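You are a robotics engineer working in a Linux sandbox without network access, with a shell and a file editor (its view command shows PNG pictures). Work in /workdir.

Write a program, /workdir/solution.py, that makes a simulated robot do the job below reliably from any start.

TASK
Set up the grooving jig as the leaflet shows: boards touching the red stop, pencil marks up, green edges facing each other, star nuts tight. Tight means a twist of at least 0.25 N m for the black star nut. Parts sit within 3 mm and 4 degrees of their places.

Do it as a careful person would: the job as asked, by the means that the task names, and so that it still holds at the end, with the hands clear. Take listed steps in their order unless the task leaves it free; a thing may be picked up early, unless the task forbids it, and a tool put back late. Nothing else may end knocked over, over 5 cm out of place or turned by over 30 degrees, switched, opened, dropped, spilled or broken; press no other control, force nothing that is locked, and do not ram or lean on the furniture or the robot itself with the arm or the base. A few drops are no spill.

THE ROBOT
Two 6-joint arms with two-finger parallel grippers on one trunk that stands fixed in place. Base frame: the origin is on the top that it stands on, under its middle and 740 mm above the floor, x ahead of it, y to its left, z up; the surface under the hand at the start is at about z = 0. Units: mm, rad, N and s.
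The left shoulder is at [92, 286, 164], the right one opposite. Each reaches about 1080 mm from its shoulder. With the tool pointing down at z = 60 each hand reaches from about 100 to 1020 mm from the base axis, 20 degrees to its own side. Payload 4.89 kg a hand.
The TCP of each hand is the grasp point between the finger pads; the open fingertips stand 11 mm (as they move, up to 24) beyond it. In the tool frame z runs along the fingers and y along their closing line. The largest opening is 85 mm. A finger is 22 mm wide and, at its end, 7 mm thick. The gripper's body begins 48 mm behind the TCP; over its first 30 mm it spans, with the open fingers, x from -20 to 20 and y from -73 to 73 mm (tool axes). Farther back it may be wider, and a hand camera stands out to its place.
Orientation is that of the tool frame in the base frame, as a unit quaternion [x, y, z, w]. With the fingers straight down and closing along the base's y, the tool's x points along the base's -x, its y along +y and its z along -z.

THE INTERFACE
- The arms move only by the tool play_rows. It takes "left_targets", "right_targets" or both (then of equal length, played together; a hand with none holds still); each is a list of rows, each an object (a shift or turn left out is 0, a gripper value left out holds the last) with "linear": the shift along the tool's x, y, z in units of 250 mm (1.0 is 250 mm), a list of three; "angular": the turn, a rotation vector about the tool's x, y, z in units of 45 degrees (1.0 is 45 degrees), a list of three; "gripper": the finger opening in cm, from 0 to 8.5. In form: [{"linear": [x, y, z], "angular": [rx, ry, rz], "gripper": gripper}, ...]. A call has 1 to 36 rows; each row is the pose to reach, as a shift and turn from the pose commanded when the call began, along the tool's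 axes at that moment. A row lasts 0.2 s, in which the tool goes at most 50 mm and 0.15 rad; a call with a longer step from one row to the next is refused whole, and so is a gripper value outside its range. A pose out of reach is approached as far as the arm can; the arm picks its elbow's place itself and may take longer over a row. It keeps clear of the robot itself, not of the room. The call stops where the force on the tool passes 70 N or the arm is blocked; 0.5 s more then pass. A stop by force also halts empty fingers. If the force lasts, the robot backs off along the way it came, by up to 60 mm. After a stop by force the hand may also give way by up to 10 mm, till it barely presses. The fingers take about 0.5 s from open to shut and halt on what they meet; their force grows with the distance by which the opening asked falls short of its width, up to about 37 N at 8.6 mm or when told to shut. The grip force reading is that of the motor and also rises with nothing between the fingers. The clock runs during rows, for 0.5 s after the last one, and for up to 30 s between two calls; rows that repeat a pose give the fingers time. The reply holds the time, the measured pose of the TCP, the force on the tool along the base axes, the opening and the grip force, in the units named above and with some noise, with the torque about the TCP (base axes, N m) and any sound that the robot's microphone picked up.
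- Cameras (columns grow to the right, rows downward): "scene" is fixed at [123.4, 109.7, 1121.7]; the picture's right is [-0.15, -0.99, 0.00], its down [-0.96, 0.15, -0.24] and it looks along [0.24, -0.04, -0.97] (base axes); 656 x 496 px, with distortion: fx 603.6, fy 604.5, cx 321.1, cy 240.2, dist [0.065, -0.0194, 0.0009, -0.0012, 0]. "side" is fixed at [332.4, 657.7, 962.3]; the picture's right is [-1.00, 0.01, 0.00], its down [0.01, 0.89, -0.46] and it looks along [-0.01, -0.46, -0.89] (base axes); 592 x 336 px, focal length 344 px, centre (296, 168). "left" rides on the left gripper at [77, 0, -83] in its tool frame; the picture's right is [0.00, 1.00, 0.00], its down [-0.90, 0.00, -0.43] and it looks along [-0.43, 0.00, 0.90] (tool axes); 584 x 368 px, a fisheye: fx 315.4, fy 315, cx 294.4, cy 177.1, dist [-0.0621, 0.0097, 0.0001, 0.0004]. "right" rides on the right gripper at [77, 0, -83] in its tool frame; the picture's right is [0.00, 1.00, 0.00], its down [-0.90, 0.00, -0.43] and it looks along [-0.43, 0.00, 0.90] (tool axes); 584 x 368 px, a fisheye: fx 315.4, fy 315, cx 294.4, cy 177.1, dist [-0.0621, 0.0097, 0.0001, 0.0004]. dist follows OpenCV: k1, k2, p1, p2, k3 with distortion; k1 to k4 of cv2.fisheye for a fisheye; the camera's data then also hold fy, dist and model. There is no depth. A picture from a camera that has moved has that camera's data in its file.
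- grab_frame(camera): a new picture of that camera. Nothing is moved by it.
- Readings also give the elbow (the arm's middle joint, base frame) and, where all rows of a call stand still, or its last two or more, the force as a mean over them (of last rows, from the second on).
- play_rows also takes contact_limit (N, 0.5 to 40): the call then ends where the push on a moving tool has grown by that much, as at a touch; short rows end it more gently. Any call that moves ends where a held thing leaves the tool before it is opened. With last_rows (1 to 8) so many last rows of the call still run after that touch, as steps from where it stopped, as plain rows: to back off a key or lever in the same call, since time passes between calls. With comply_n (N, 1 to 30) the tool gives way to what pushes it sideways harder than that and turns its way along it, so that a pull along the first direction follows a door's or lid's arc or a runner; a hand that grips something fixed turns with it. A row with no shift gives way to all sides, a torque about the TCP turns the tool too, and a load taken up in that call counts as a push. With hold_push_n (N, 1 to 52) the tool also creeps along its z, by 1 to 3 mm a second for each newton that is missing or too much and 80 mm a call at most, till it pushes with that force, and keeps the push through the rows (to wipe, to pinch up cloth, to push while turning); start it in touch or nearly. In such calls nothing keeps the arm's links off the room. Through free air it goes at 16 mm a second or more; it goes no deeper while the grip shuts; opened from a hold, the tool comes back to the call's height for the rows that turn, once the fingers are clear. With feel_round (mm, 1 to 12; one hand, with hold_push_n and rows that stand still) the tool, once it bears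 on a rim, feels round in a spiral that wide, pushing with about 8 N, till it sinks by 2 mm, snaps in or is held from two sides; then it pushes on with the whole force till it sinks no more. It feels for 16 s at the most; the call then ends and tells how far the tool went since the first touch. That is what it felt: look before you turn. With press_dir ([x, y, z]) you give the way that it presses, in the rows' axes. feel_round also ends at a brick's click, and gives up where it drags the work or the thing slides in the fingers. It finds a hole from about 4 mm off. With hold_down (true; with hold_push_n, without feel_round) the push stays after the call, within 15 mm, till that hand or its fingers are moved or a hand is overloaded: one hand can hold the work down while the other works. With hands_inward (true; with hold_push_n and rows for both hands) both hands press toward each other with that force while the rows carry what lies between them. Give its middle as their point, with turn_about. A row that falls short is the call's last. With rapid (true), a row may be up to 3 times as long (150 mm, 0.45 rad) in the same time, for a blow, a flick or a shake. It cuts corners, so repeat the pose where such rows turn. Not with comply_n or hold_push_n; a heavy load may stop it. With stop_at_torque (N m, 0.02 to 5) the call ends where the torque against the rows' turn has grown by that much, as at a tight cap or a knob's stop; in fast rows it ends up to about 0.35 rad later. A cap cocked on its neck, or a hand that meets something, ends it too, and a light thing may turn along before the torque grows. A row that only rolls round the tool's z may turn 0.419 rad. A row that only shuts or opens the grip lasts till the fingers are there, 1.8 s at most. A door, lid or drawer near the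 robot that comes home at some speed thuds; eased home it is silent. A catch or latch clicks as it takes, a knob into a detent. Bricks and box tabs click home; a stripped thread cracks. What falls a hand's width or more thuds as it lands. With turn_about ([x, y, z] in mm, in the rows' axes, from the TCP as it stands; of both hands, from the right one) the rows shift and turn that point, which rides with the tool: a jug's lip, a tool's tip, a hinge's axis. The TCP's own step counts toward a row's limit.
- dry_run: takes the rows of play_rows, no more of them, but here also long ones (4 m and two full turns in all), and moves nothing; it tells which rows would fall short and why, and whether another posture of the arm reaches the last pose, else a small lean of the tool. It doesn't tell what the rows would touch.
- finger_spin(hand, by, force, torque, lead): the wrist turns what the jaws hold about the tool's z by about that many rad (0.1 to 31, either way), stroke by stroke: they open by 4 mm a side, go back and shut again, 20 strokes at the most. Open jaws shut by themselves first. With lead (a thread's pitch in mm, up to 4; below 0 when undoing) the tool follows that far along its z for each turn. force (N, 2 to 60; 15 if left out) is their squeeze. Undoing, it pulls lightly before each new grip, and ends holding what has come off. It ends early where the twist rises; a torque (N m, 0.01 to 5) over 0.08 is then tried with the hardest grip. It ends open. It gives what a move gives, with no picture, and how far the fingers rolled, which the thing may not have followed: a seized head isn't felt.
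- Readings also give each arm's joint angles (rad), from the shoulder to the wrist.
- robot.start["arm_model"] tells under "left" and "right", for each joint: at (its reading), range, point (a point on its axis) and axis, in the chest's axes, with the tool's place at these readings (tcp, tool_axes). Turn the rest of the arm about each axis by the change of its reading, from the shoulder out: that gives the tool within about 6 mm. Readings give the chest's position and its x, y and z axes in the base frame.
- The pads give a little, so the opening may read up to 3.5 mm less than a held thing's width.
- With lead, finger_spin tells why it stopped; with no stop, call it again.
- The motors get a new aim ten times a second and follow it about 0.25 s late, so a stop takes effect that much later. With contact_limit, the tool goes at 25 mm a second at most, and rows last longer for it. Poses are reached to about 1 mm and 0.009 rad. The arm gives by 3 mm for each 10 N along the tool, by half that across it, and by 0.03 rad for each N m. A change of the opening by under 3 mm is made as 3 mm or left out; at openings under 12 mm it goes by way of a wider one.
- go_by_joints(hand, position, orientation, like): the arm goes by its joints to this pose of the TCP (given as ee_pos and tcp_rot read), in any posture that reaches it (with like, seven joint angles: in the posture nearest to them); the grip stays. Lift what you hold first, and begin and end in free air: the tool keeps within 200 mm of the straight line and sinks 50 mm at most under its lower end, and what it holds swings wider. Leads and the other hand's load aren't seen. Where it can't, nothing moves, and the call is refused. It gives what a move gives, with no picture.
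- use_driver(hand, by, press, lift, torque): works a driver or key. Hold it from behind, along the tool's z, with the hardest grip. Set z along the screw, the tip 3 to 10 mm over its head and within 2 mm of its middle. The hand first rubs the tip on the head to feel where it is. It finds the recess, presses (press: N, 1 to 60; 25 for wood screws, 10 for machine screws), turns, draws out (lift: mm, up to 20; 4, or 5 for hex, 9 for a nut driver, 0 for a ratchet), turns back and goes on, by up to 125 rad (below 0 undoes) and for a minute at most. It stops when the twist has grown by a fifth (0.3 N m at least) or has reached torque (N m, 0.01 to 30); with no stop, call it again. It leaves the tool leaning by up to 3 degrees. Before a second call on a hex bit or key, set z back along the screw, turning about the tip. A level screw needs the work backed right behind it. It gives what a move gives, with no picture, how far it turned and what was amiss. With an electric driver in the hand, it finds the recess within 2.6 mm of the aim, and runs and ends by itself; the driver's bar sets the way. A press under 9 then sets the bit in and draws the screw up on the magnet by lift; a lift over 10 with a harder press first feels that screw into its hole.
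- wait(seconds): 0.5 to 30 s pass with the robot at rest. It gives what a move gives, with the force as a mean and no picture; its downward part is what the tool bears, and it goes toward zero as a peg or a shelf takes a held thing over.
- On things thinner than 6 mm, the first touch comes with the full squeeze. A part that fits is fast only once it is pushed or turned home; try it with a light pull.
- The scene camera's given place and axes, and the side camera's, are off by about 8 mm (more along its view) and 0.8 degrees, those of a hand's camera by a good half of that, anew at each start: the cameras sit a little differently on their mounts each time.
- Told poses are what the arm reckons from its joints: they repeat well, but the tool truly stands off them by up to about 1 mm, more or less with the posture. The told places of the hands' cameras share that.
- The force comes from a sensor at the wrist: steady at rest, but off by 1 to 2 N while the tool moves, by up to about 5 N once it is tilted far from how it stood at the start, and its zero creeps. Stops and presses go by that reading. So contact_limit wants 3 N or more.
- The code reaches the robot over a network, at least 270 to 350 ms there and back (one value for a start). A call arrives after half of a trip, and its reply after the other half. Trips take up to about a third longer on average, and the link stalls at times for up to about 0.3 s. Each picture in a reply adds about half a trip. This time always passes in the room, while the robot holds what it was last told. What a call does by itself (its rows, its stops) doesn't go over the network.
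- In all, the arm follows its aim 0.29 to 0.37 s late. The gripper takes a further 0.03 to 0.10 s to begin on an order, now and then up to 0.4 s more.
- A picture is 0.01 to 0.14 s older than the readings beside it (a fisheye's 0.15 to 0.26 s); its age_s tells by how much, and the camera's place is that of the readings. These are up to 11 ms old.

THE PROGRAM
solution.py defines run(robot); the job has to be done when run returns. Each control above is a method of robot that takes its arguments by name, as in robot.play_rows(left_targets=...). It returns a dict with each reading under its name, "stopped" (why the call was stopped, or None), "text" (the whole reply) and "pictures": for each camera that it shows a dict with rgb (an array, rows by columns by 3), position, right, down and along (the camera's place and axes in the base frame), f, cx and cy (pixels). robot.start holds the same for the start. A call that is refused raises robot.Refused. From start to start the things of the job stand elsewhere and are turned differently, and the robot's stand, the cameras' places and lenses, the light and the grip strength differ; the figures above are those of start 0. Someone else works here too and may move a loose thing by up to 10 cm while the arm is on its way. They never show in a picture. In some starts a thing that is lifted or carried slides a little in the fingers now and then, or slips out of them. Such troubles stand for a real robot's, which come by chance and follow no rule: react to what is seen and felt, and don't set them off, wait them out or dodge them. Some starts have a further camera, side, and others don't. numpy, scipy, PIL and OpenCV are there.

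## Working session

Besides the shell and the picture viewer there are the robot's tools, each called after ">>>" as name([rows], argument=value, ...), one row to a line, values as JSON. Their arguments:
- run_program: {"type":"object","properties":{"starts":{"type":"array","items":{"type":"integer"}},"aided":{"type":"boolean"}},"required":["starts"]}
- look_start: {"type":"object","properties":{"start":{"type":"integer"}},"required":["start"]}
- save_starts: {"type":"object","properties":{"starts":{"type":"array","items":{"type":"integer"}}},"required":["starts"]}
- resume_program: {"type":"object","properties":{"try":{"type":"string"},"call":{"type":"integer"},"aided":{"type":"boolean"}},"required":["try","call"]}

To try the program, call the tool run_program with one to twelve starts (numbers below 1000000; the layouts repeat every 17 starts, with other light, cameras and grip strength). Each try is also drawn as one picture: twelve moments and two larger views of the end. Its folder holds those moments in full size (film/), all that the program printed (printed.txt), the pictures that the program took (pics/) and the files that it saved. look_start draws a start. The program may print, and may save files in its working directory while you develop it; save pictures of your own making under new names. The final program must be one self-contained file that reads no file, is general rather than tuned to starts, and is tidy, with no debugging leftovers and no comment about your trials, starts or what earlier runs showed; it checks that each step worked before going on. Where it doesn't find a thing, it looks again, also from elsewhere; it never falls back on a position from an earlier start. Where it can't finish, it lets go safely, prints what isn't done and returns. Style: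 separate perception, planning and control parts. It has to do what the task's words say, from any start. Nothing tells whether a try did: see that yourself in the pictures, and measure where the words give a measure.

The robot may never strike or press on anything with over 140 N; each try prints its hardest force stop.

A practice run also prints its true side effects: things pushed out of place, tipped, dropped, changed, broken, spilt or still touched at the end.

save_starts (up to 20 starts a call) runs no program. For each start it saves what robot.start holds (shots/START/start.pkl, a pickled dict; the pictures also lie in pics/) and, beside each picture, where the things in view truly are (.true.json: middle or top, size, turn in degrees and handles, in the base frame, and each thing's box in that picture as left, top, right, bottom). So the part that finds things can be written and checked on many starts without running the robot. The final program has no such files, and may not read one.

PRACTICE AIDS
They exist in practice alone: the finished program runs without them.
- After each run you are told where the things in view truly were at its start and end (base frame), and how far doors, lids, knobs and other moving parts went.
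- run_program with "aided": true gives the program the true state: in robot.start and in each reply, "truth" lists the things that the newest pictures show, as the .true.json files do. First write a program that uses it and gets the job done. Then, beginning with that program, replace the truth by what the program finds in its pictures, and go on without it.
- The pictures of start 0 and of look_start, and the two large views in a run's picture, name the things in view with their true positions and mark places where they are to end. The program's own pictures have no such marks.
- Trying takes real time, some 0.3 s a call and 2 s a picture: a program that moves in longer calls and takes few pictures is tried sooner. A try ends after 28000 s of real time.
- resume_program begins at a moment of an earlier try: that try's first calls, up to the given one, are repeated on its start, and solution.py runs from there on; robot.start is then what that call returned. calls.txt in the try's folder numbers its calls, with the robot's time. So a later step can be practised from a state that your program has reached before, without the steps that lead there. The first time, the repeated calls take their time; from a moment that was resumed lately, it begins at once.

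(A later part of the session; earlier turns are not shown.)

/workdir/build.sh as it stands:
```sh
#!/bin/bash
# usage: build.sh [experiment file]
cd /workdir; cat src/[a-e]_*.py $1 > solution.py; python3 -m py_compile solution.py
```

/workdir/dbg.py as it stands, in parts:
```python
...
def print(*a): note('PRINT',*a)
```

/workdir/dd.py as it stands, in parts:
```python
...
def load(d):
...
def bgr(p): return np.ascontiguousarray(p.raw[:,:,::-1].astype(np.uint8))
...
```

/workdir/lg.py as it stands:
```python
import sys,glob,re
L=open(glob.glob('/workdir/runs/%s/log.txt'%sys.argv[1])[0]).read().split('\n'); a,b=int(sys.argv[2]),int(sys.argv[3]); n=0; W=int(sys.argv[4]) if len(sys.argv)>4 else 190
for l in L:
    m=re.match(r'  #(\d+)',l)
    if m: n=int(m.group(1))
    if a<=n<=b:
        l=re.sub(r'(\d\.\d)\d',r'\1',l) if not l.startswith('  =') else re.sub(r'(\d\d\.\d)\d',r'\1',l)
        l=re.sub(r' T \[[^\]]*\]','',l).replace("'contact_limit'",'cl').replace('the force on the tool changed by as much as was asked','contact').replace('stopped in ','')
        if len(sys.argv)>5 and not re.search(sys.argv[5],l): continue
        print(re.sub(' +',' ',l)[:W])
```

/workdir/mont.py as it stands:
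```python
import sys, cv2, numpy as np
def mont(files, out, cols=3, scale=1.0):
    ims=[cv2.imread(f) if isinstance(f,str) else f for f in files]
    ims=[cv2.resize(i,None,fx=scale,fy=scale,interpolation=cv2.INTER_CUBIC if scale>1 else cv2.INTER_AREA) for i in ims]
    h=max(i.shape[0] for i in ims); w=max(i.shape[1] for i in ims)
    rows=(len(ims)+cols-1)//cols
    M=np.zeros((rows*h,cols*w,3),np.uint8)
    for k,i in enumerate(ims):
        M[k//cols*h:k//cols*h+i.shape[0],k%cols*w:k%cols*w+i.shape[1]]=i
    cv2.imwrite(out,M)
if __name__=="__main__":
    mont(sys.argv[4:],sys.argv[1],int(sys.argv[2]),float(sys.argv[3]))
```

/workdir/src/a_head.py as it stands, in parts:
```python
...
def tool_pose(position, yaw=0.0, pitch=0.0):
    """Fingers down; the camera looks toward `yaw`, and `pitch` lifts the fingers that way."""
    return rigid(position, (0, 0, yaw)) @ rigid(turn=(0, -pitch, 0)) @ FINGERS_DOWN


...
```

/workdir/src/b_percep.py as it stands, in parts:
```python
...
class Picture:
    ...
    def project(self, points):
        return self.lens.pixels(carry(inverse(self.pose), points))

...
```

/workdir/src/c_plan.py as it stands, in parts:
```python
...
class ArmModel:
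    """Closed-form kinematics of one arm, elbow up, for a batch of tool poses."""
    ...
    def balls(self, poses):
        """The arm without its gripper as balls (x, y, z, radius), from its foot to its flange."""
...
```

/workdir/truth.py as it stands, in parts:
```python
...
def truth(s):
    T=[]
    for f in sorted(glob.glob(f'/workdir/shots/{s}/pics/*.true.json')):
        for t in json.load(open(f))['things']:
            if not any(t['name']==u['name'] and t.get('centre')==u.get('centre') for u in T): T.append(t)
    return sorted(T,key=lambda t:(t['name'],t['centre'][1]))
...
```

```bash
cd /workdir && sed -n 286,348p src/c_plan.py; cat sh.py; cat dd.py; ls shots | tr '\n' ' '
```

```text
        if ends[1] < 0:
            return None
        needed = min(self.MARGIN, ends.min() - 1)
        for stops in self.detours(self.arm.split(start), self.arm.split(goal)):
            way = [self.arm.join(stop) for stop in stops] + [goal]
            if self.clearance(way).min() >= needed and self.along([start] + way) >= needed:
                return way
        return None

    @staticmethod
    def detours(start, goal):
        """Sets of stops on the way, the plainest first: none, then level at some height, then at random."""
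        yield []
        for lift in (0, 50):
            above = [np.r_[end[:2], max(start[2], goal[2]) + lift, end[3:]] for end in (start, goal)]
            yield [stop for stop, end in zip(above, (start, goal)) if stop[2] > end[2] + 1]
        chance, cost = np.random.default_rng(0), np.array([1, 1, 2, 300, 300, 300, 150])
        for count, spread in ((1, 1.0), (2, 1.0), (2, 2.0)):
            options = start + np.sort(chance.uniform(0, 1, (120, count, 1)), 1) * (goal - start)
            options += spread * chance.normal(0, (90, 90, 0, 0, 0, 0, 0.6), options.shape)
            options[..., 2] = max(start[2], goal[2]) + spread * abs(chance.normal(0, 40, options.shape[:2]))
            yield from sorted(options, key=lambda stops: length(np.diff([start, *stops, goal], axis=0) * cost).sum())


PARKED = {"left": tool_pose((300, 720, 400), 0.8), "right": tool_pose((300, -720, 400), -0.8)}
OTHER_SIDE = {"left": "right", "right": "left"}
GRIP_DEPTH, PINCH_START, RELEASE, MOST_SLANT = 9.5, 2.5, 4.5, np.radians(56)
ROUND_YAWS = np.radians(np.add.outer((0, 30, 15, 45), np.arange(0, 360, 60))).ravel()
WORK_AREA = {"centre": (340, 0), "half": (400, 650)}


def lift_for(kind):
    """How high a part is lifted: over all that lies about, and a long part higher, as it may swing."""
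    return 72 + 0.09 * kind.length


@dataclass
class Grip:
    """A way to hold a part: `hold` is the tool's pose in the part's frame."""
    side: str
    part: Part
    hold: np.ndarray
    opening: float

    def tool_at(self, part_pose):
        return part_pose @ self.hold


def is_pinch(kind, hold):
    return kind is WASHER and carry(inverse(hold), kind.middle)[2] > tip_reach(kind.width)


def hold_with_tips_at(kind, tips):
    return tips @ rigid((0, 0, -tip_reach(kind.width)))


def flat_holds(kind, plain):
    """Holds across a flat part, handiest first; `plain` ones are upright and near its middle."""
    offsets = np.arange(0, 46 if plain else kind.length / 2 - 14, 15)
    leans = (0,) if plain else np.radians((0, 15, -15, 30, -30))
    options = itertools.product(np.r_[offsets, -offsets[1:]], leans, (GRIP_DEPTH, GRIP_DEPTH - 2), (0, np.pi))
    for offset, lean, depth, yaw in sorted(options, key=lambda one: abs(one[0]) + 120 * abs(one[1]) - 20 * one[2]):
        yield hold_with_tips_at(kind, tool_pose((offset, 0, 8 * abs(np.sin(lean)) - depth), yaw, lean))
import sys
from dd import *
pics,T,ex=load(sys.argv[1]); ims=[]
for n in sys.argv[2:]:
    im=bgr(pics[int(n)]); cv2.putText(im,n,(5,20),0,.7,(0,255,255),2); ims.append(im)
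while len(ims)%2: ims.append(ims[0]*0)
cv2.imwrite('v/a.png',np.vstack([np.hstack(ims[k:k+2]) for k in range(0,len(ims),2)]))
import pickle,numpy as np,cv2,solution as S,glob
from mont import mont
np.set_printoptions(precision=2,suppress=True,linewidth=200)
L_=S.CAMERA_LEAN; CM=np.array([[0,-np.cos(L_),-np.sin(L_),76.8],[1,0,0,0],[0,-np.sin(L_),np.cos(L_),-83.6],[0,0,0,1]])
def records(d):
    d=d if '/' in d else glob.glob('/workdir/runs/'+d)[0]
    with open(d+'/dump.pkl','rb') as f:
        while 1:
            try: yield pickle.load(f)
            except Exception: return
def read(d):
    P,L,T,extra=[],{},[],None
    for r in records(d):
        if not isinstance(r[0],str): return r
        if r[0]=='pic': P.append(r[1]); L[r[1]['side']]=r[2]
        if r[0]=='truth': T.append(r[1:])
        if r[0]=='extra': extra=r[1]
    return P,L,T,extra
class Lazy:
    def __init__(s,f,n): s.f,s.n,s.c=f,n,{}
    def __len__(s): return s.n
    def __getitem__(s,k):
        if isinstance(k,slice): return [s[i] for i in range(s.n)[k]]
        k=range(s.n)[k]
        if k not in s.c: s.c[k]=s.f(k)
        return s.c[k]
def raw(p): return p['raw'] if p['raw'].ndim==3 else cv2.imdecode(p['raw'],1)
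def load(d):
    d=d if '/' in d else glob.glob('/workdir/runs/'+d)[0]
    P,L,T,extra=read(d); lens={}
    for k,l in L.items():
        q=S.Lens(dict(f=l['focal'][0],fy=l['focal'][1],cx=l['centre'][0],cy=l['centre'][1],dist=l['terms'],rgb=raw(P[0])))
        q.correction=l['correction']; q.table_tint=l['tint']; q.calibrated=True; lens[k]=q
    def mk(n):
        p=P[n]; t=p['told']; q=S.Picture(dict(right=t[:3,0],down=t[:3,1],along=t[:3,2],position=t[:3,3],rgb=raw(p)),lens[p['side']],p['tool'],p['gap'],p['balls']); q.n=n; q.side=p['side']; return q
    return Lazy(mk,len(P)),T,extra
def bgr(p): return np.ascontiguousarray(p.raw[:,:,::-1].astype(np.uint8))
def crop(p,pt,r=60,s=3,pts=None,g=1.0):
    c=p.project(np.array(pt,float)); M=np.array([[s,0,(r-c[0])*s],[0,s,(r-c[1])*s]])
    im=cv2.warpAffine((255*(bgr(p)/255.)**g).astype(np.uint8),M,(2*r*s,2*r*s),flags=cv2.INTER_CUBIC)
    if pts is not None:
        for u in p.project(pts): cv2.circle(im,tuple(np.round(M@np.r_[u,1]).astype(int).tolist()),1,(0,0,255),-1)
    return im
0 1 10 11 12 13 14 15 16 2 3 4 5 6 7 8 9 
```

```bash
cd /workdir && cat src/a_head.py
```

```text
"""Sets up the grooving jig: two boards, two fence strips, two guide rails, four washers, four star nuts.

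Units are mm, rad, N and s. A pose is a 4 x 4 matrix in the robot's base frame.
The file has five parts: geometry, perception, planning, control and the job itself.
"""
import contextlib
import itertools
from collections import Counter
from dataclasses import dataclass
from functools import cached_property

import cv2
import numpy as np
from scipy import ndimage
from scipy.spatial.transform import Rotation


# ======================================================================================
# Geometry
# ======================================================================================

UP = np.array([0.0, 0.0, 1.0])


def rigid(position=(0, 0, 0), turn=(0, 0, 0)):
    """The pose with this position and this rotation vector."""
    pose = np.eye(4)
    pose[:3, :3] = cv2.Rodrigues(np.asarray(turn, float))[0]
    pose[:3, 3] = position
    return pose


def level(x=0.0, y=0.0, z=0.0, yaw=0.0):
    return rigid((x, y, z), (0, 0, yaw))


def inverse(pose):
    back = np.eye(4)
    back[:3, :3] = pose[:3, :3].T
    back[:3, 3] = -pose[:3, :3].T @ pose[:3, 3]
    return back


def carry(pose, points):
    return np.asarray(points, float) @ pose[:3, :3].T + pose[:3, 3]


def shifted(pose, shift):
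    moved = pose.copy()
    moved[:3, 3] += shift
    return moved


def turn_of(pose):
    return Rotation.from_matrix(pose[:3, :3]).as_rotvec()


def yaw_of(pose):
    return np.arctan2(pose[1, 0], pose[0, 0])


def tilt_of(pose):
    return np.arccos(np.clip(pose[2, 2], -1, 1))


def wrap(angle, period=2 * np.pi):
    return (angle + period / 2) % period - period / 2


def length(vectors):
    return np.linalg.norm(vectors, axis=-1)


def unit(vectors):
    return vectors / np.maximum(length(vectors), 1e-9)[..., None]


def heading(angle):
    return np.stack([np.cos(angle), np.sin(angle), np.zeros_like(angle)], -1)


def turn_between(start, end):
    """The shortest rotation vector that takes one unit vector to another."""
    axis = np.cross(start, end)
    if length(axis) < 1e-6 and np.dot(start, end) < 0:
        return np.pi * unit(np.cross(start, (0.6, 0.8, 0.1)))
    return unit(axis) * np.arctan2(length(axis), np.dot(start, end))


def leant(pose, axis):
    """The pose, turned no more than it takes to bring its z onto `axis`."""
    return rigid(pose[:3, 3], turn_between(pose[:3, 2], axis)) @ shifted(pose, -pose[:3, 3])


# ---------------------------------------------------------------------------- the hand

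FINGERS_DOWN = np.diag([-1.0, 1.0, -1.0, 1.0])
CAMERA_LEAN = np.radians(25.45)
CAMERA_BLOCK = ((20, -28, -120), (100, 28, -68))
FULL_GAP, FINGER_HALF = 85.0, 11.0


def tool_pose(position, yaw=0.0, pitch=0.0):
    """Fingers down; the camera looks toward `yaw`, and `pitch` lifts the fingers that way."""
    return rigid(position, (0, 0, yaw)) @ rigid(turn=(0, -pitch, 0)) @ FINGERS_DOWN


def tip_reach(gap):
    """How far the fingertips stand beyond the TCP at this opening."""
    return float(np.interp(gap, (0, 10, 24, 36, 52, 70, 85), (23.8, 24.0, 23.7, 22.9, 20.5, 15.8, 11.3)))


def slant_of(tool):
    """How far the fingers point away from straight down."""
    return np.pi - tilt_of(tool)


def hand_blocks(gap):
    """The gripper as boxes (low corner, high corner) in the tool frame."""
    tip, half = tip_reach(gap), gap / 2
    blocks = [((-20, -46 - 0.32 * gap, -78), (20, 46 + 0.32 * gap, -48)),
              ((-38, -45, -142), (38, 45, -78))]
    for low, high, width, inner, outer in ((-12, 0, FINGER_HALF, 0, 8), (-24, -12, FINGER_HALF, 0, 12.5),
                                           (-38, -24, FINGER_HALF, 0, 15), (-48 - tip, -38, 20, -2, 33)):
        blocks.append(((-width, half + inner, tip + low), (width, half + outer, tip + high)))
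        blocks.append(((-width, -half - outer, tip + low), (width, -half - inner, tip + high)))
    return np.array(blocks, float)


# ---------------------------------------------------------------------------- the kit
# The jig's frame lies in the middle of its top, with x toward the red stop.

JIG_TOP = 18.0
JIG_HALF = (190.0, 105.0)
STOP_FACE, STOP_BACK, STOP_HALF, STOP_HEIGHT = 160.5, 180.5, 50.0, 14.0
STUD_X, STUD_Y, STUD_RADIUS, STUD_HEIGHT = 62.55, 71.3, 4.0, 37.0
CORNER_SIGNS = np.array([(1, 1, 0), (1, -1, 0), (-1, 1, 0), (-1, -1, 0)], float)
STUDS = CORNER_SIGNS * (STUD_X, STUD_Y, 0)
SCREWS = CORNER_SIGNS * (172.2, 88.1, 0)


@dataclass(eq=False)
class Kind:
    """A kind of part. Its frame lies in the middle of its top, with x along it."""
    name: str
    length: float
    width: float
    thickness: float
    material: str = ""
    hole_offset: float = 0.0
    mark: tuple = ()      # a material, and the spots where it shows only if the part lies the right way round
    discs: tuple = ()     # what a round part is made of: (radius, top, bottom)
    ridges: tuple = ()

    @property
    def block(self):
        return np.array([(-self.length / 2, -self.width / 2, -self.thickness), (self.length / 2, self.width / 2, 0)])

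    @property
    def middle(self):
        """The middle of what the fingers hold."""
        return (self.discs[0][2] if self.discs else -self.thickness) / 2 * UP

    def solids(self, pose):
        """The part as (frame, boxes in that frame) pairs."""
        if not self.discs:
            return [(pose, [self.block, *self.ridges])]
        blocks = [((-radius, -0.35 * radius, bottom), (radius, 0.35 * radius, top)) for radius, top, bottom in self.discs]
        return [(pose @ level(yaw=turn * np.pi / 4), blocks) for turn in range(4)]

    def underside(self, pose):
        """The height of the part's lowest point."""
        if not self.discs:
            return carry(pose, list(itertools.product(*self.block.T)))[:, 2].min()
        return pose[2, 3] + min(height * pose[2, 2] - radius * length(pose[2, :2])
                                for radius, *heights in self.discs for height in heights)


BOARD = Kind("board", 320, 52, 16, "maple", mark=("maple", [(x, y, 0) for x in (-147, -149, -151) for y in (-1, 0, 1)]))
STRIP = Kind("fence strip", 240, 36, 16, "walnut", STUD_X)
RAIL = Kind("guide rail", 192, 40, 12, "beech", STUD_Y, ("green", [(x, -17, 0) for x in range(-90, 91, 10)]))
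WASHER = Kind("washer", 24, 24, 2, discs=((12, 0, -2),))
NUT = Kind("star nut", 39.5, 39.5, 25, discs=((19.75, 0, -13), (9.5, -13, -25)))
HARDWARE_BOARD = Kind("hardware board", 400, 52, 9, "plywood",
                      ridges=tuple(((x - 3, -18, 0), (x + 3, 18, 8)) for x in (-66, -22, 22, 66)))
HOLE_RADIUS, GREEN_BAND, PENCIL_SPACING, THREAD_PITCH = 4.5, 6.0, 36.0, 1.25
LEAFLET_WIDTH, LEAFLET_LENGTH, LEAFLET_SLOPE = 420.0, 297.0, np.radians(63)
```

```bash
cd /workdir && ls shots/0/pics shots/15/pics; python3 - <<'E'
import cv2,glob,numpy as np
ims=[]
for s in range(17):
    f=glob.glob(f'shots/{s}/pics/*scene.png')[0]
    im=cv2.resize(cv2.imread(f),(328,248),interpolation=cv2.INTER_AREA); cv2.putText(im,str(s),(4,20),0,.7,(0,255,255),2); ims.append(im)
while len(ims)%5: ims.append(ims[0]*0)
cv2.imwrite('v/a.png',np.vstack([np.hstack(ims[k:k+5]) for k in range(0,len(ims),5)]))
E
```

```text
shots/0/pics:
000_left.json
000_left.png
000_left.true.json
000_right.json
000_right.png
000_right.true.json
000_scene.json
000_scene.png
000_scene.true.json
000_side.json
000_side.png
000_side.true.json

shots/15/pics:
000_left.json
000_left.png
000_left.true.json
000_right.json
000_right.png
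000_right.true.json
000_scene.json
000_scene.png
000_scene.true.json
000_side.json
000_side.png
000_side.true.json
```

View /workdir/v/a.png

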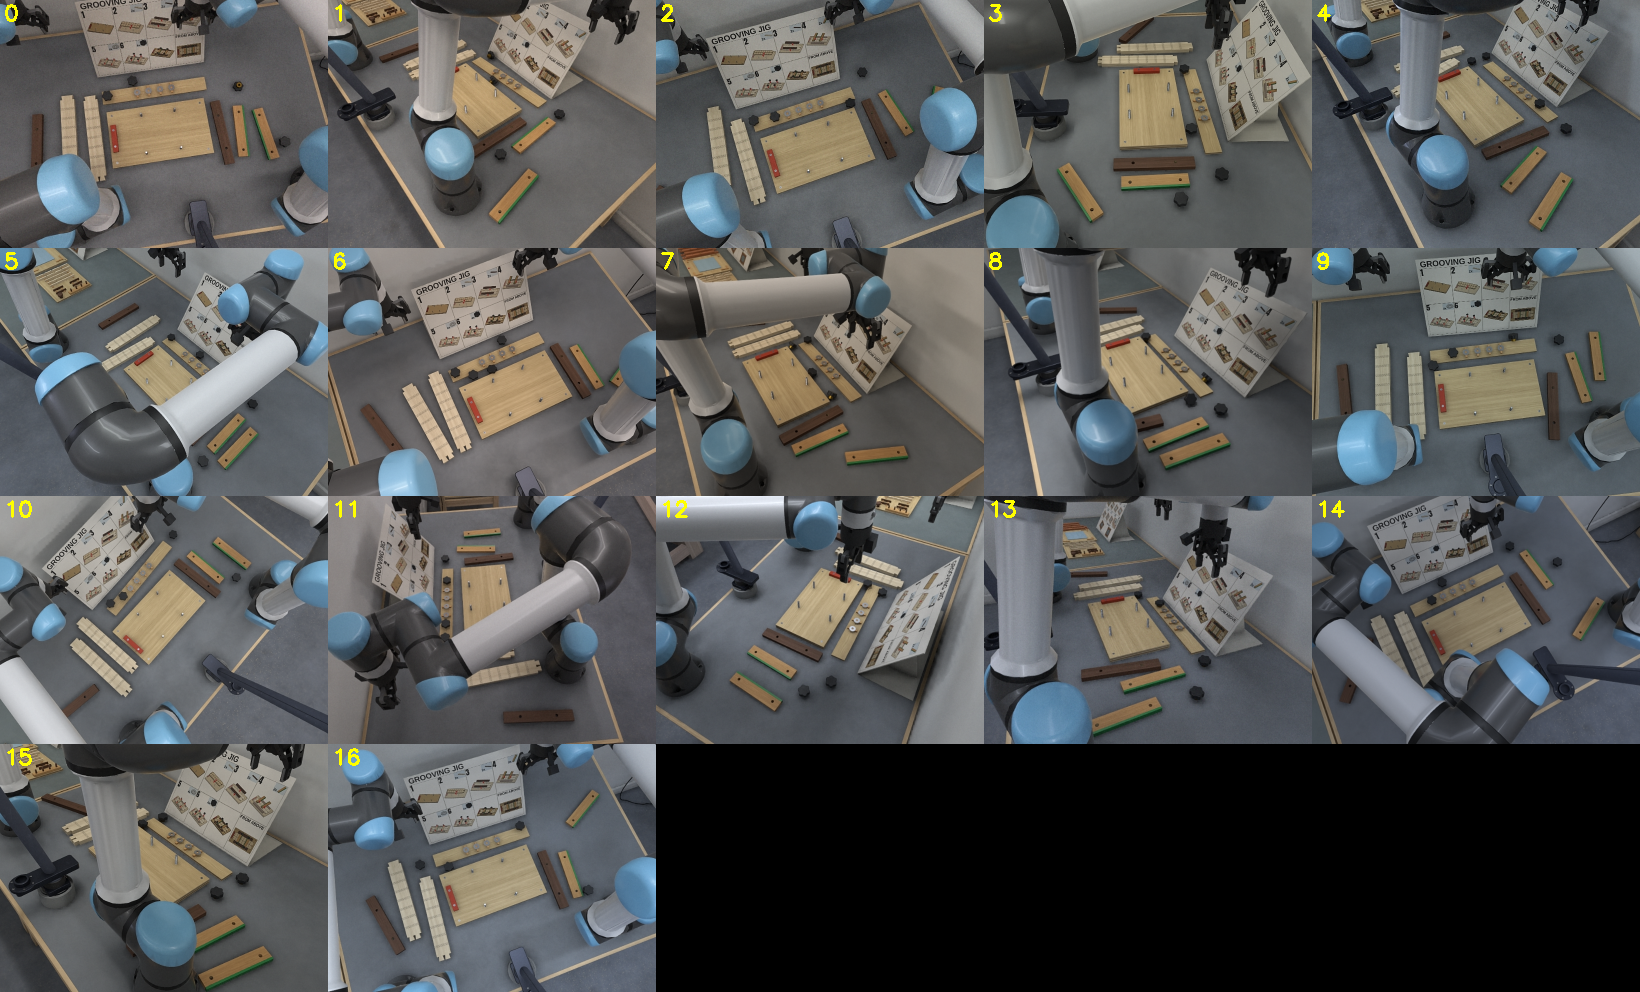

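```bash
cd /workdir && cat truth.py | head -20; python3 - <<'E'
import cv2,glob,numpy as np,json
from truth import truth
ims=[]
for s in range(17):
    f=glob.glob(f'shots/{s}/pics/*scene.png')[0]; j=json.load(open(f[:-4]+'.json')); im=cv2.imread(f)
    T=json.load(open(f[:-4]+'.true.json'))
    R=np.array([j['right'],j['down'],j['along']]); p=np.array(j['position'])
    X,Y=np.meshgrid(np.arange(1000,-200,-5.),np.arange(900,-900,-5.),indexing='ij')
    P=np.stack([X,Y,0*X],-1).reshape(-1,3); c=(P-p)@R.T
    K=np.array([[j['f'],0,j['cx']],[0,j.get('fy',j['f']),j['cy']],[0,0,1]])
    uv=cv2.projectPoints(c,np.zeros(3),np.zeros(3),K,np.array(j.get('dist',[0,0,0,0,0]),float))[0].reshape(X.shape+(2,)).astype(np.float32)
    uv[(np.linalg.norm(c[:,:2],axis=1)>0.8*c[:,2]).reshape(X.shape)]=-1
    o=cv2.remap(im,uv[...,0],uv[...,1],cv2.INTER_LINEAR); o=(255*(o/255.)**.7).astype(np.uint8)
    for x in (700,800): cv2.line(o,(0,int((1000-x)/5)),(360,int((1000-x)/5)),(0,0,255),1)
    for y in (-650,650): cv2.line(o,(int((900-y)/5),0),(int((900-y)/5),240),(0,0,255),1)
    t=truth(s)
    cv2.putText(o,str(s),(4,20),0,.7,(0,255,255),2); ims.append(o)
while len(ims)%4: ims.append(ims[0]*0)
cv2.imwrite('v/a.png',np.vstack([np.hstack(ims[k:k+4]) for k in range(0,len(ims),4)]))
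E
python3 - <<'E'
import sys; sys.path.insert(0,'/workdir')
import json,glob
for s in range(17):
    o={}
    for f in glob.glob(f'/workdir/shots/{s}/pics/*.true.json'):
        T=json.load(open(f)); T=T if isinstance(T,list) else T.get('things',T)
        for t in T:
            if t['name'] in('grooving jig leaflet','hardware board'): o[t['name'][:4]]=t.get('middle')
    print(s,o)
E
```

```text
import json,glob,pickle,numpy as np
def truth(s):
    T=[]
    for f in sorted(glob.glob(f'/workdir/shots/{s}/pics/*.true.json')):
        for t in json.load(open(f))['things']:
            if not any(t['name']==u['name'] and t.get('centre')==u.get('centre') for u in T): T.append(t)
    return sorted(T,key=lambda t:(t['name'],t['centre'][1]))
if __name__=="__main__":
  for s in range(17):
    st=pickle.load(open(f'shots/{s}/start.pkl','rb'))
    print('==',s,st['left_ee_pos'],st['right_ee_pos'],list(st['pictures']),st['arm_model']['left']['point'][0],st['arm_model']['right']['point'][0],st['chest position'])
    d={}
    for t in truth(s):
        d.setdefault(t['name'],[]).append('(%d,%d,%d y%d%s)'%(*t['centre'],t['yaw'],' T%d'%t['tilt'] if t['tilt'] else ''))
    for k,v in d.items(): print('  ',k.split()[-1],' '.join(v if k!='wide washer' else [v[0],v[-1],str(len(v))]))
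0 {'groo': None, 'hard': None}
1 {'groo': None, 'hard': None}
2 {'groo': None, 'hard': None}
3 {'groo': None, 'hard': None}
4 {'groo': None, 'hard': None}
5 {'groo': None, 'hard': None}
6 {'groo': None, 'hard': None}
7 {'groo': None, 'hard': None}
8 {'groo': None, 'hard': None}
9 {'groo': None, 'hard': None}
10 {'groo': None, 'hard': None}
11 {'groo': None, 'hard': None}
12 {'groo': None, 'hard': None}
13 {'groo': None, 'hard': None}
14 {'groo': None, 'hard': None}
15 {'groo': None, 'hard': None}
16 {'groo': None, 'hard': None}
```

View /workdir/v/a.png

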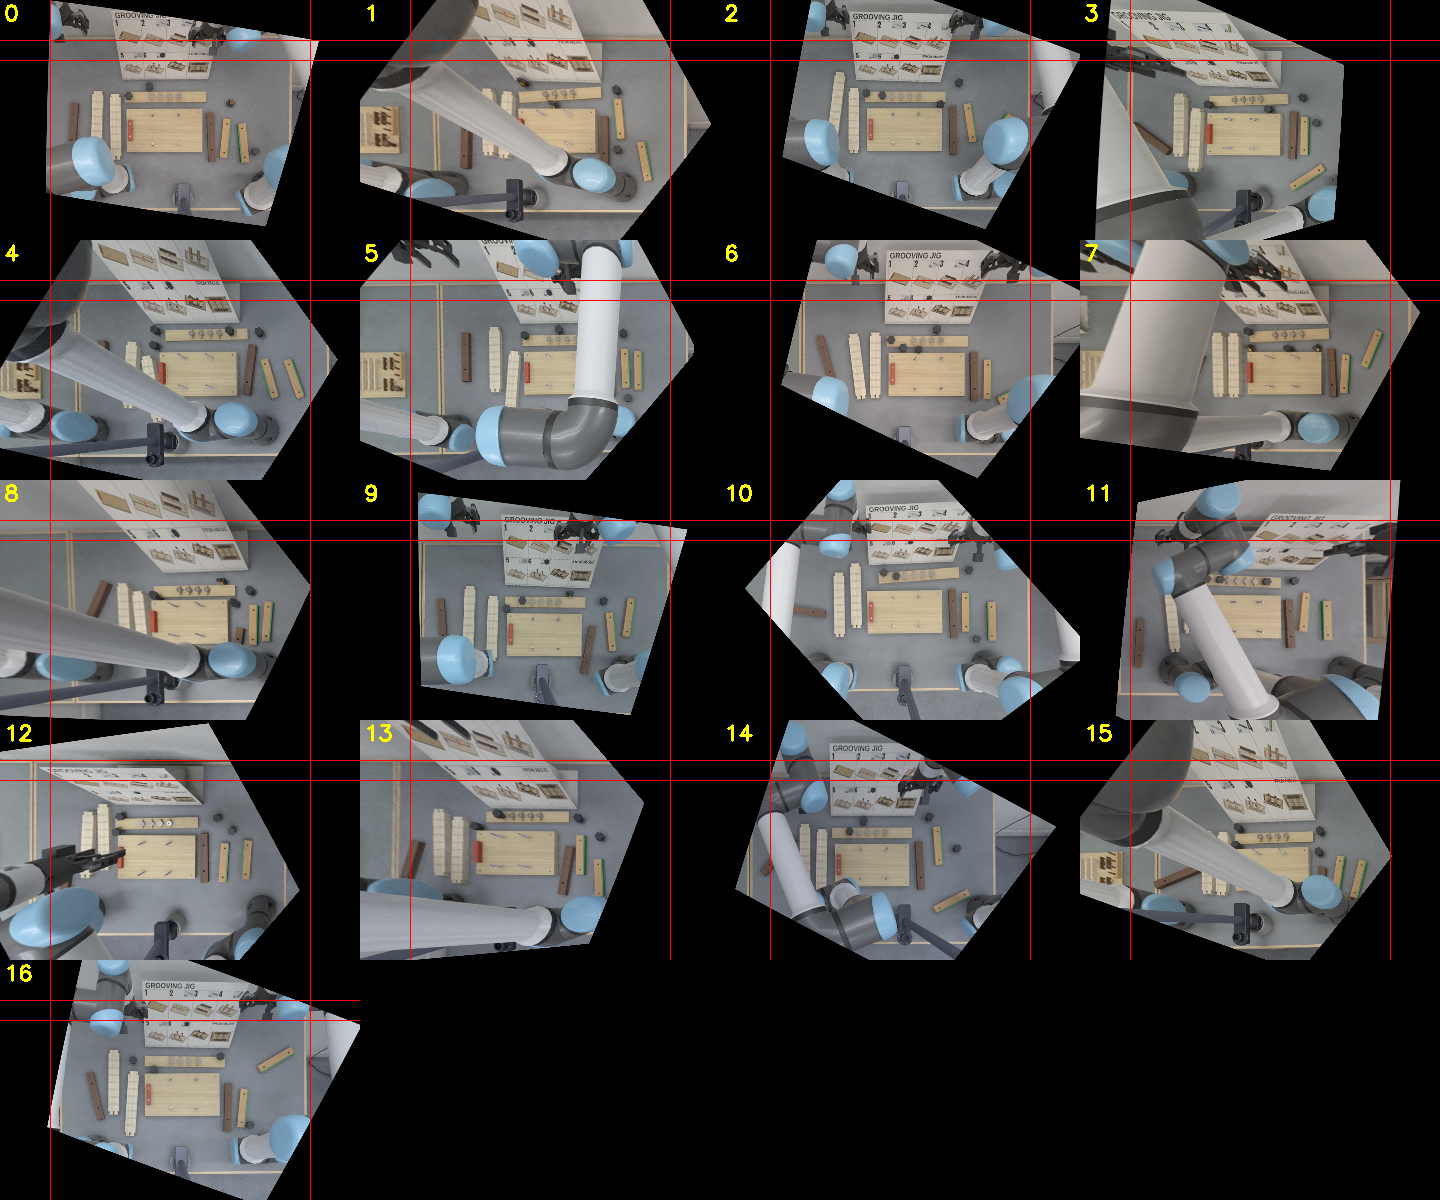

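```bash
cd /workdir && ./build.sh && cat > t_wall.py <<'E'
from dd import *
import pickle
st=pickle.load(open('shots/15/start.pkl','rb'))
arm=S.ArmModel(st['arm_model']['right'],st['chest position'])
for p,yaw,t in (((585.5,-434.8,124.8),179.4,155.1),((583.2,-439.0,129.8),179.3,154.4),((593.6,-440,129.1),179.6,154.3),((592.7,-436.7,123.6),179.5,154.2)):
    pose=S.tool_pose(p,0,-np.radians(180-t)); b=arm.balls(pose[None])[0]; k=np.argmax(b[:,0]+b[:,3]); print(k,b[k],b[k,0]+b[k,3]-280)
ims=[]
for run,jig in (('019_start100',(280,-70)),('019_start85',(330,80)),('019_start94',(230,-20)),('019_start91',(330,-120))):
    pics,T,ex=load(run)
    X,Y=np.meshgrid(np.arange(600,-600,-3.),np.arange(800,-800,-3.),indexing='ij')
    P=np.stack([X+jig[0],Y+jig[1],0*X],-1)
    out=np.zeros(X.shape+(3,),np.uint8); best=np.full(X.shape,1e9)
    for n in range(len(pics)):
        p=pics[n]
        if p.tool[2,3]<300 and n>20: continue
        uv=p.project(P.reshape(-1,3)).reshape(X.shape+(2,)).astype(np.float32)
        o=cv2.remap(bgr(p),uv[...,0],uv[...,1],cv2.INTER_LINEAR)
        d=np.hypot(uv[...,0]-292,uv[...,1]-150)+(370-p.tool[2,3])*.5; ok=(uv[...,0]>10)&(uv[...,0]<574)&(uv[...,1]>2)&(uv[...,1]<250)&(d<best)
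        out[ok]=o[ok]; best[ok]=d[ok]
    for x in (450,-400): cv2.line(out,(0,int((600-x)/3)),(540,int((600-x)/3)),(0,0,255),1)
    for y in (-600,600): cv2.line(out,(int((800-y)/3),0),(int((800-y)/3),400),(0,0,255),1)
    ims.append(out)
cv2.imwrite('v/a.png',np.vstack([np.hstack(ims[:2]),np.hstack(ims[2:])]))
E
python3 t_wall.py
```

```text
33 [ 693.74 -434.8   357.97   46.  ] 459.7353733965954
33 [ 694.28 -439.    361.63   46.  ] 460.27597234278653
33 [ 705.08 -440.    360.74   46.  ] 471.08042864037907
33 [ 704.58 -436.7   355.04   46.  ] 470.58454534925283
```

View /workdir/v/a.png

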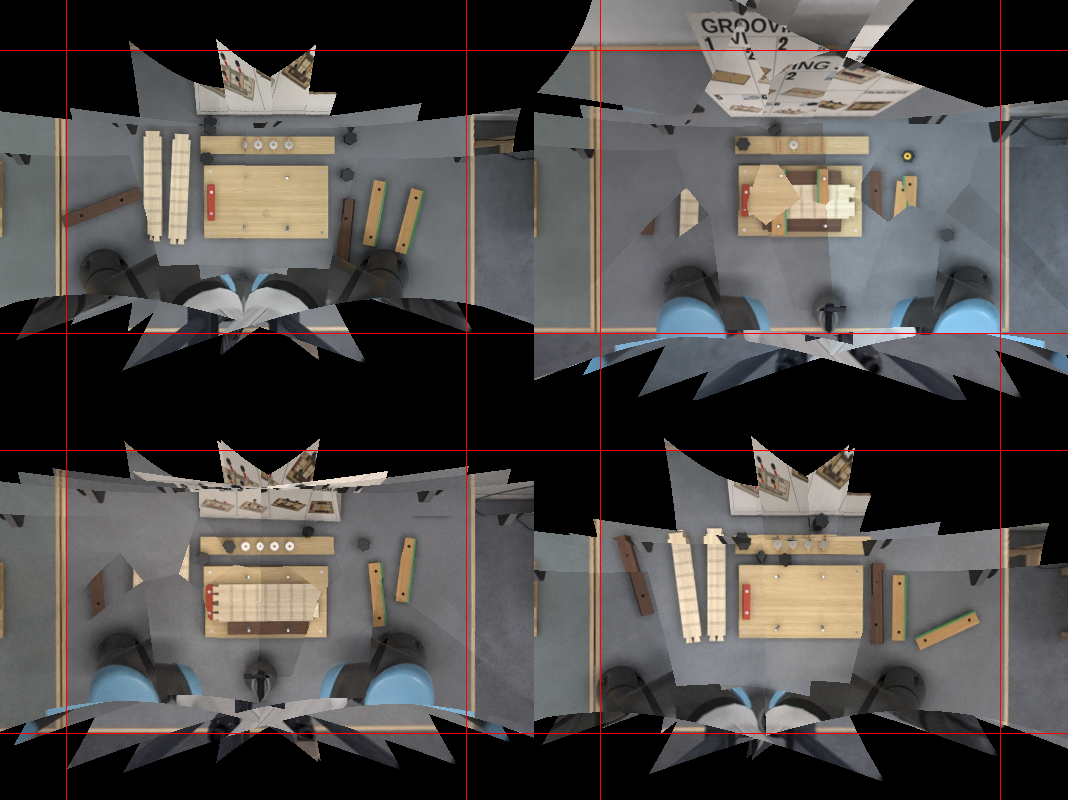

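```bash
cd /workdir && grep -c "leant\|hardest press" runs/0{07,08,09,1}*/log.txt 2>/dev/null | grep -v ":0"; for r in 019_start93 019_start94; do echo == $r; grep -n "no free way" runs/$r/log.txt | head; done; python3 lg.py 019_start93 165 178 200; grep -n "70\b\|force" runs/019_start91/log.txt | grep STOP | head
```

```text
runs/013_start81/log.txt:1
runs/019_start100/log.txt:18
== 019_start93
318:! Setback in take there is no free way for the arm
319:PRINT fence strip 2: there is no free way for the arm
370:! Setback in take there is no free way for the arm
371:PRINT fence strip 2: there is no free way for the arm
== 019_start94
311:! Setback in take there is no free way for the arm
312:PRINT fence strip 2: there is no free way for the arm
 #165 t346.4 l 18r <300.0 -70.1 205.6 y179.4 t147.7> F [-1.1 0.9 0. ] gap 85.2 0.1 
 #166 look left pic54 <300.0 -70.1 205.6 y179.4 t147.7>
 = fit_jig <0.28 -0.03 0.02 y0.04 t0.02>
 = measure_placed fence strip, pic54, <208.5 -69.9 34.2 y90.0 t0.02>, () -> <208.9 -69.7 33.6 y90.1 t0.16> 0.0s
INSPECT board<0.6 27.0 15.3 y0.0 t0.0> board<0.7 -26.2 15.5 y-0.0 t0.1> strip<0.1 70.8 15.5 y0.0 t0.1> unseen 0
> square_boards 
> see_to (slot:board[ 0. 26.], slot:board[ 0. -26.])
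 #167 t348.2 l 2r <299.9 -70.1 204.3 y-179.5 t147.7> F [-1.1 1.2 0.8] gap 85.2 0.0 
 #168 look left pic55 <299.9 -70.1 204.3 y-179.5 t147.7>
 = fit_jig <0.47 -0.12 -0.09 y0.03 t0.01>
 = measure_placed board, pic55, <252.8 -69.0 34.1 y90.1 t0.01>, () -> <253.1 -69.4 33.7 y90.0 t0.31> 0.0s
 = measure_placed board, pic55, <306.1 -68.8 34.1 y90.0 t0.01>, () -> <306.1 -69.0 33.9 y90.2 t0.09> 0.0s
INSPECT board<0.2 26.7 15.6 y0.0 t0.2> board<0.5 -26.2 15.8 y0.1 t0.0> strip<0.0 71.3 16.0 y-0.0 t0.0> unseen 0
> regrip fence strip<134.6 -285.9 16.0 y-10.6 t0.0>, (<351.1 -70.0 45.7 y90.0 t0.0>, <351.1 -70.0 45.7 y-89.9 t0.0>)
< regrip (Grip(left fence strip<134.6 -285.9 16.0 y-10.6 t0.0> hold<-90.0 0.0 13.4 y180.0 t180.0> o42), <284.0 224.0 16.0 y180.0 t0.0>)
> examine fence strip<134.6 -285.9 16.0 y-10.6 t0.0>
 #169 t354.4 l 21r <294.7 720.4 399.2 y-133.8 t179.6> F [-0.4 -0.6 -1.1] gap 85.2 0.0 
 #170 t358.9 r 18r <213.5 -286.2 178.3 y-179.7 t154.1> F [ 0.7 -1.2 -0.5] gap 85.2 0.1 
 #171 look right pic56 <213.5 -286.2 178.3 y-179.7 t154.1>
 #172 t363.9 r 18r <135.9 -205.4 177.2 y-90.5 t153.9> F [ 0. -0.7 0.3] gap 85.2 0.0 
 #173 look right pic57 <135.9 -205.4 177.2 y-90.5 t153.9>
 = fit_lying fence strip, (pic56, pic57), <134.6 -285.9 16.0 y-10.6 t0.00> -> (<134.3 -286.6 16.0 y-10.4 t0.00>, 0.99) 0.0s
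 = measure_lying fence strip, (pic56, pic57), <134.6 -285.9 16.0 y-10.6 t0.00> -> <134.3 -286.6 16.0 y-10.4 t0.00> 0.0s
> regrip fence strip<134.3 -286.6 16.0 y-10.4 t0.0>, (<351.1 -70.0 45.7 y90.0 t0.0>, <351.1 -70.0 45.7 y-89.9 t0.0>)
< regrip (Grip(left fence strip<134.3 -286.6 16.0 y-10.4 t0.0> hold<-90.0 0.0 13.4 y180.0 t180.0> o42), <284.0 224.0 16.0 y180.0 t0.0>)
> take Grip(left fence strip<134.3 -286.6 16.0 y-10.4 t0.0> hold<-90.0 0.0 13.4 y180.0 t180.0> o42)
 #174 t370.9 r 24r <301.3 -720.2 397.5 y134.4 t179.8> F [ 0.6 0.8 -0.1] gap 85.2 0.1 
NOWAY left <294.7 720.4 399.2 y-133.8 t179.6> <45.8 -270.3 123.0 y169.5 t180.0>
! Setback in take there is no free way for the arm
PRINT fence strip 2: there is no free way for the arm
> recover 
 #175 t379.4 l 11r <259.4 419.7 369.3 y179.9 t154.3> F [-0.5 1. 0.2] gap 85.2 0.1 
 #176 look left pic58 <259.4 419.7 369.3 y179.9 t154.3>
 #177 t382.8 l 10r <342.1 90.0 370.3 y-179.8 t154.5> F [-0.1 0.8 -0.2] gap 85.2 0.0 
 #178 look left pic59 <342.1 90.0 370.3 y-179.8 t154.5>
101:  #62 t145.8  l 7r {'contact_limit': 4.0} <296.90 -127.80 44.90 y-90.16 t179.64> F [ 0.1  0.  -1.2] T [0.01 0.02 0.01] gap 51.8 29.1 STOP stopped in row 7 (left hand): the force on the tool changed by as much as was asked; the commanded pose now lies on the row's line, as far along as th
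142:  #84 t193.6  l 7r {'contact_limit': 4.0} <361.50 -128.50 46.00 y-89.84 t179.89> F [-0.1  0.5 -1.3] T [ 0.   -0.02 -0.01] gap 51.8 29.2 STOP stopped in row 7 (left hand): the force on the tool changed by as much as was asked; the commanded pose now lies on the row's line, as far along as th
185:  #108 t247.8  r 11r {'contact_limit': 8} <303.30 -290.30 45.70 y-90.16 t179.89> F [ 0.8 -1.2  0.2] T [-0.01  0.05  0.01] gap 0.0 25.6 STOP stopped in row 11 (right hand): the force on the tool changed by as much as was asked; the commanded pose now lies on the row's line, as far along as 
194:  #114 t258.3  r 12r {'contact_limit': 8} <354.90 -290.10 46.80 y-90.16 t179.43> F [ 0.6 -0.6 -0.4] T [-0.04  0.07  0.01] gap 0.0 22.3 STOP stopped in row 11 (right hand): the force on the tool changed by as much as was asked; the commanded pose now lies on the row's line, as far along as 
357:  #198 t401.9  r 6r {'contact_limit': 4.0} <359.10 -57.30 59.20 y179.89 t179.84> F [0.3 0.5 0.1] T [-0.05 -0.05  0.03] gap 40.0 27.8 STOP stopped in row 6 (right hand): the force on the tool changed by as much as was asked; the commanded pose now lies on the row's line, as far along as t
395:  #218 t446.3  r 10r {'contact_limit': 4.0} <321.80 -543.90 26.20 y179.98 t165.18> F [-0.1 -0.3  0.1] T [0.03 0.03 0.02] gap 40.0 28.7 STOP stopped in row 10 (right hand): the force on the tool changed by as much as was asked; the commanded pose now lies on the row's line, as far along as 
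440:  #244 t496.7  r 6r {'contact_limit': 4.0} <327.80 -182.10 59.00 y0.11 t179.64> F [ 0.1  0.  -0.1] T [0.02 0.01 0.02] gap 40.0 28.6 STOP stopped in row 6 (right hand): the force on the tool changed by as much as was asked; the commanded pose now lies on the row's line, as far along as t
695:  #382 t722.1  r 6r {'contact_limit': 4.0} <257.80 -57.50 89.60 y-90.40 t179.89> F [0.3 0.3 0.7] T [-0.07  0.04  0.  ] gap 39.2 27.4 STOP stopped in row 5 (right hand): the force on the tool changed by as much as was asked; the commanded pose now lies on the row's line, as far along as t
698:  #384 t859.0 finger_spin r 0r {'by': 31, 'force': 15, 'torque': 0.4, 'lead': np.float64(1.25)} <258.40 -57.70 82.40 y172.44 t179.27> F [0.2 0.2 0.1] T [-0.03  0.    0.  ] gap 57.6 0.1 STOP the twist at the wrist rose to the torque asked for
700:  #385 t871.6 finger_spin r 0r {'by': 31, 'force': 15, 'torque': 0.4, 'lead': np.float64(1.25)} <258.00 -57.60 82.70 y165.64 t179.38> F [-0.4  1.1  0.1] T [-0.16 -0.07 -0.02] gap 58.0 0.2 STOP the twist at the wrist rose to the torque asked for
```

```bash
cd /workdir && grep -B6 -A3 "leant\|hardest press" runs/013_start81/log.txt | cut -c1-260; grep -n "70 N\|passed" runs/019_start91/log.txt | cut -c1-300; grep -n "TEXT" runs/019_start*/log.txt | grep -v start100 | cut -c1-200 | head; grep -n NOWAY runs/019*/log.txt; cat runs/019_start91/printed.txt | head; grep -n "TEXT" dbg.py | cut -c1-400
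```

```text
  #351 t772.0  r 4r  <219.30 -309.20 54.10 y-177.05 t150.09> F [ 0.2  1.  -0.1] T [-0.12  0.06  0.12] gap 58.5 0.3 
  #352 look right pic129 <219.30 -309.20 54.10 y-177.05 t150.09>
  = measure_again guide rail, pic129, <208.66 -309.89 12.00 y2.96 t0.00> -> <208.93 -309.78 12.00 y2.95 t0.00> 0.0s
  #353 t775.5  r 9r {'contact_limit': 4.0} <219.70 -308.80 25.60 y-177.05 t150.09> F [0.5 0.8 0.4] T [-0.09  0.06  0.09] gap 58.5 0.1 
  #354 t777.2  r 2r  <219.70 -308.70 25.70 y-176.70 t150.09> F [0.4 0.9 0.5] T [-0.1   0.11  0.08] gap 40.0 36.3 
  #355 t779.4  r 6r  <220.70 -308.50 115.10 y-176.83 t150.78> F [ 3.7  1.1 -3.9] T [-0.15 -0.25  0.03] gap 40.0 35.9 
      TEXT the right upper arm leant on something, up to 5 N
  #356 look right pic130 <220.70 -308.50 115.10 y-176.83 t150.78>
  = fit_held_flat guide rail, pic130, <210.10 -309.57 101.27 y2.85 t0.69> -> (<209.30 -309.29 100.21 y2.99 t6.28>, 1.00) 0.0s
< take right
796:  #437 t1244.5 finger_spin r 0r {'by': 31, 'force': 15, 'torque': 0.4, 'lead': np.float64(1.25)} <258.40 -182.30 82.70 y-149.62 t179.01> F [ 1.  -0.4  0.9] T [-0.19 -0.02 -0.05] gap 39.2 31.6 STOP the force on the tool passed its limit at 70 N (the readings are from after the stop); the commande
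797:      TEXT stops so far: 1, the hardest at 70 N | fingers rolled: 0.157 | strokes: 1
799:      TEXT stops so far: 1, the hardest at 70 N | fingers rolled: 0.14 | strokes: 2
801:      TEXT stops so far: 1, the hardest at 70 N
804:      TEXT stops so far: 1, the hardest at 70 N
807:      TEXT stops so far: 1, the hardest at 70 N
815:      TEXT stops so far: 1, the hardest at 70 N
818:      TEXT stops so far: 1, the hardest at 70 N
823:      TEXT stops so far: 1, the hardest at 70 N
828:      TEXT stops so far: 1, the hardest at 70 N
833:      TEXT stops so far: 1, the hardest at 70 N
835:      TEXT stops so far: 1, the hardest at 70 N
837:      TEXT stops so far: 1, the hardest at 70 N
843:      TEXT stops so far: 1, the hardest at 70 N
848:      TEXT stops so far: 1, the hardest at 70 N
854:      TEXT stops so far: 1, the hardest at 70 N
856:      TEXT stops so far: 1, the hardest at 70 N | fingers rolled: 18.151 | strokes: 7
858:      TEXT stops so far: 1, the hardest at 70 N | fingers rolled: 15.533 | strokes: 6
860:      TEXT stops so far: 1, the hardest at 70 N | fingers rolled: 0.157 | strokes: 2
862:      TEXT stops so far: 1, the hardest at 70 N
865:      TEXT stops so far: 1, the hardest at 70 N
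868:      TEXT stops so far: 1, the hardest at 70 N
873:      TEXT stops so far: 1, the hardest at 70 N
880:      TEXT stops so far: 1, the hardest at 70 N
runs/019_start84/log.txt:1002:      TEXT fingers rolled: 17.453 | strokes: 7
runs/019_start84/log.txt:1004:      TEXT fingers rolled: 15.708 | strokes: 6
runs/019_start84/log.txt:1006:      TEXT fingers rolled: 2.199 | strokes: 3
runs/019_start84/log.txt:1008:      TEXT fingers rolled: 0.0 | strokes: 2
runs/019_start84/log.txt:1051:      TEXT fingers rolled: 18.85 | strokes: 7
runs/019_start84/log.txt:1053:      TEXT fingers rolled: 14.696 | strokes: 7
runs/019_start84/log.txt:1055:      TEXT fingers rolled: 0.0 | strokes: 2
runs/019_start84/log.txt:1148:      TEXT fingers rolled: 18.151 | strokes: 7
runs/019_start84/log.txt:1150:      TEXT fingers rolled: 15.882 | strokes: 6
runs/019_start84/log.txt:1152:      TEXT fingers rolled: 0.087 | strokes: 2
runs/019_start93/log.txt:317:NOWAY left <294.70 720.40 399.20 y-133.84 t179.64> <45.80 -270.35 123.00 y169.57 t180.00>
runs/019_start93/log.txt:369:NOWAY left <300.30 719.10 400.40 y-134.31 t179.77> <30.85 -267.62 123.00 y169.57 t180.00>
runs/019_start94/log.txt:310:NOWAY left <300.80 720.40 398.60 y-134.36 t179.74> <69.24 -220.66 123.00 y169.70 t180.00>
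39:        if extra: note('      TEXT',' | '.join(extra)[:500])
```

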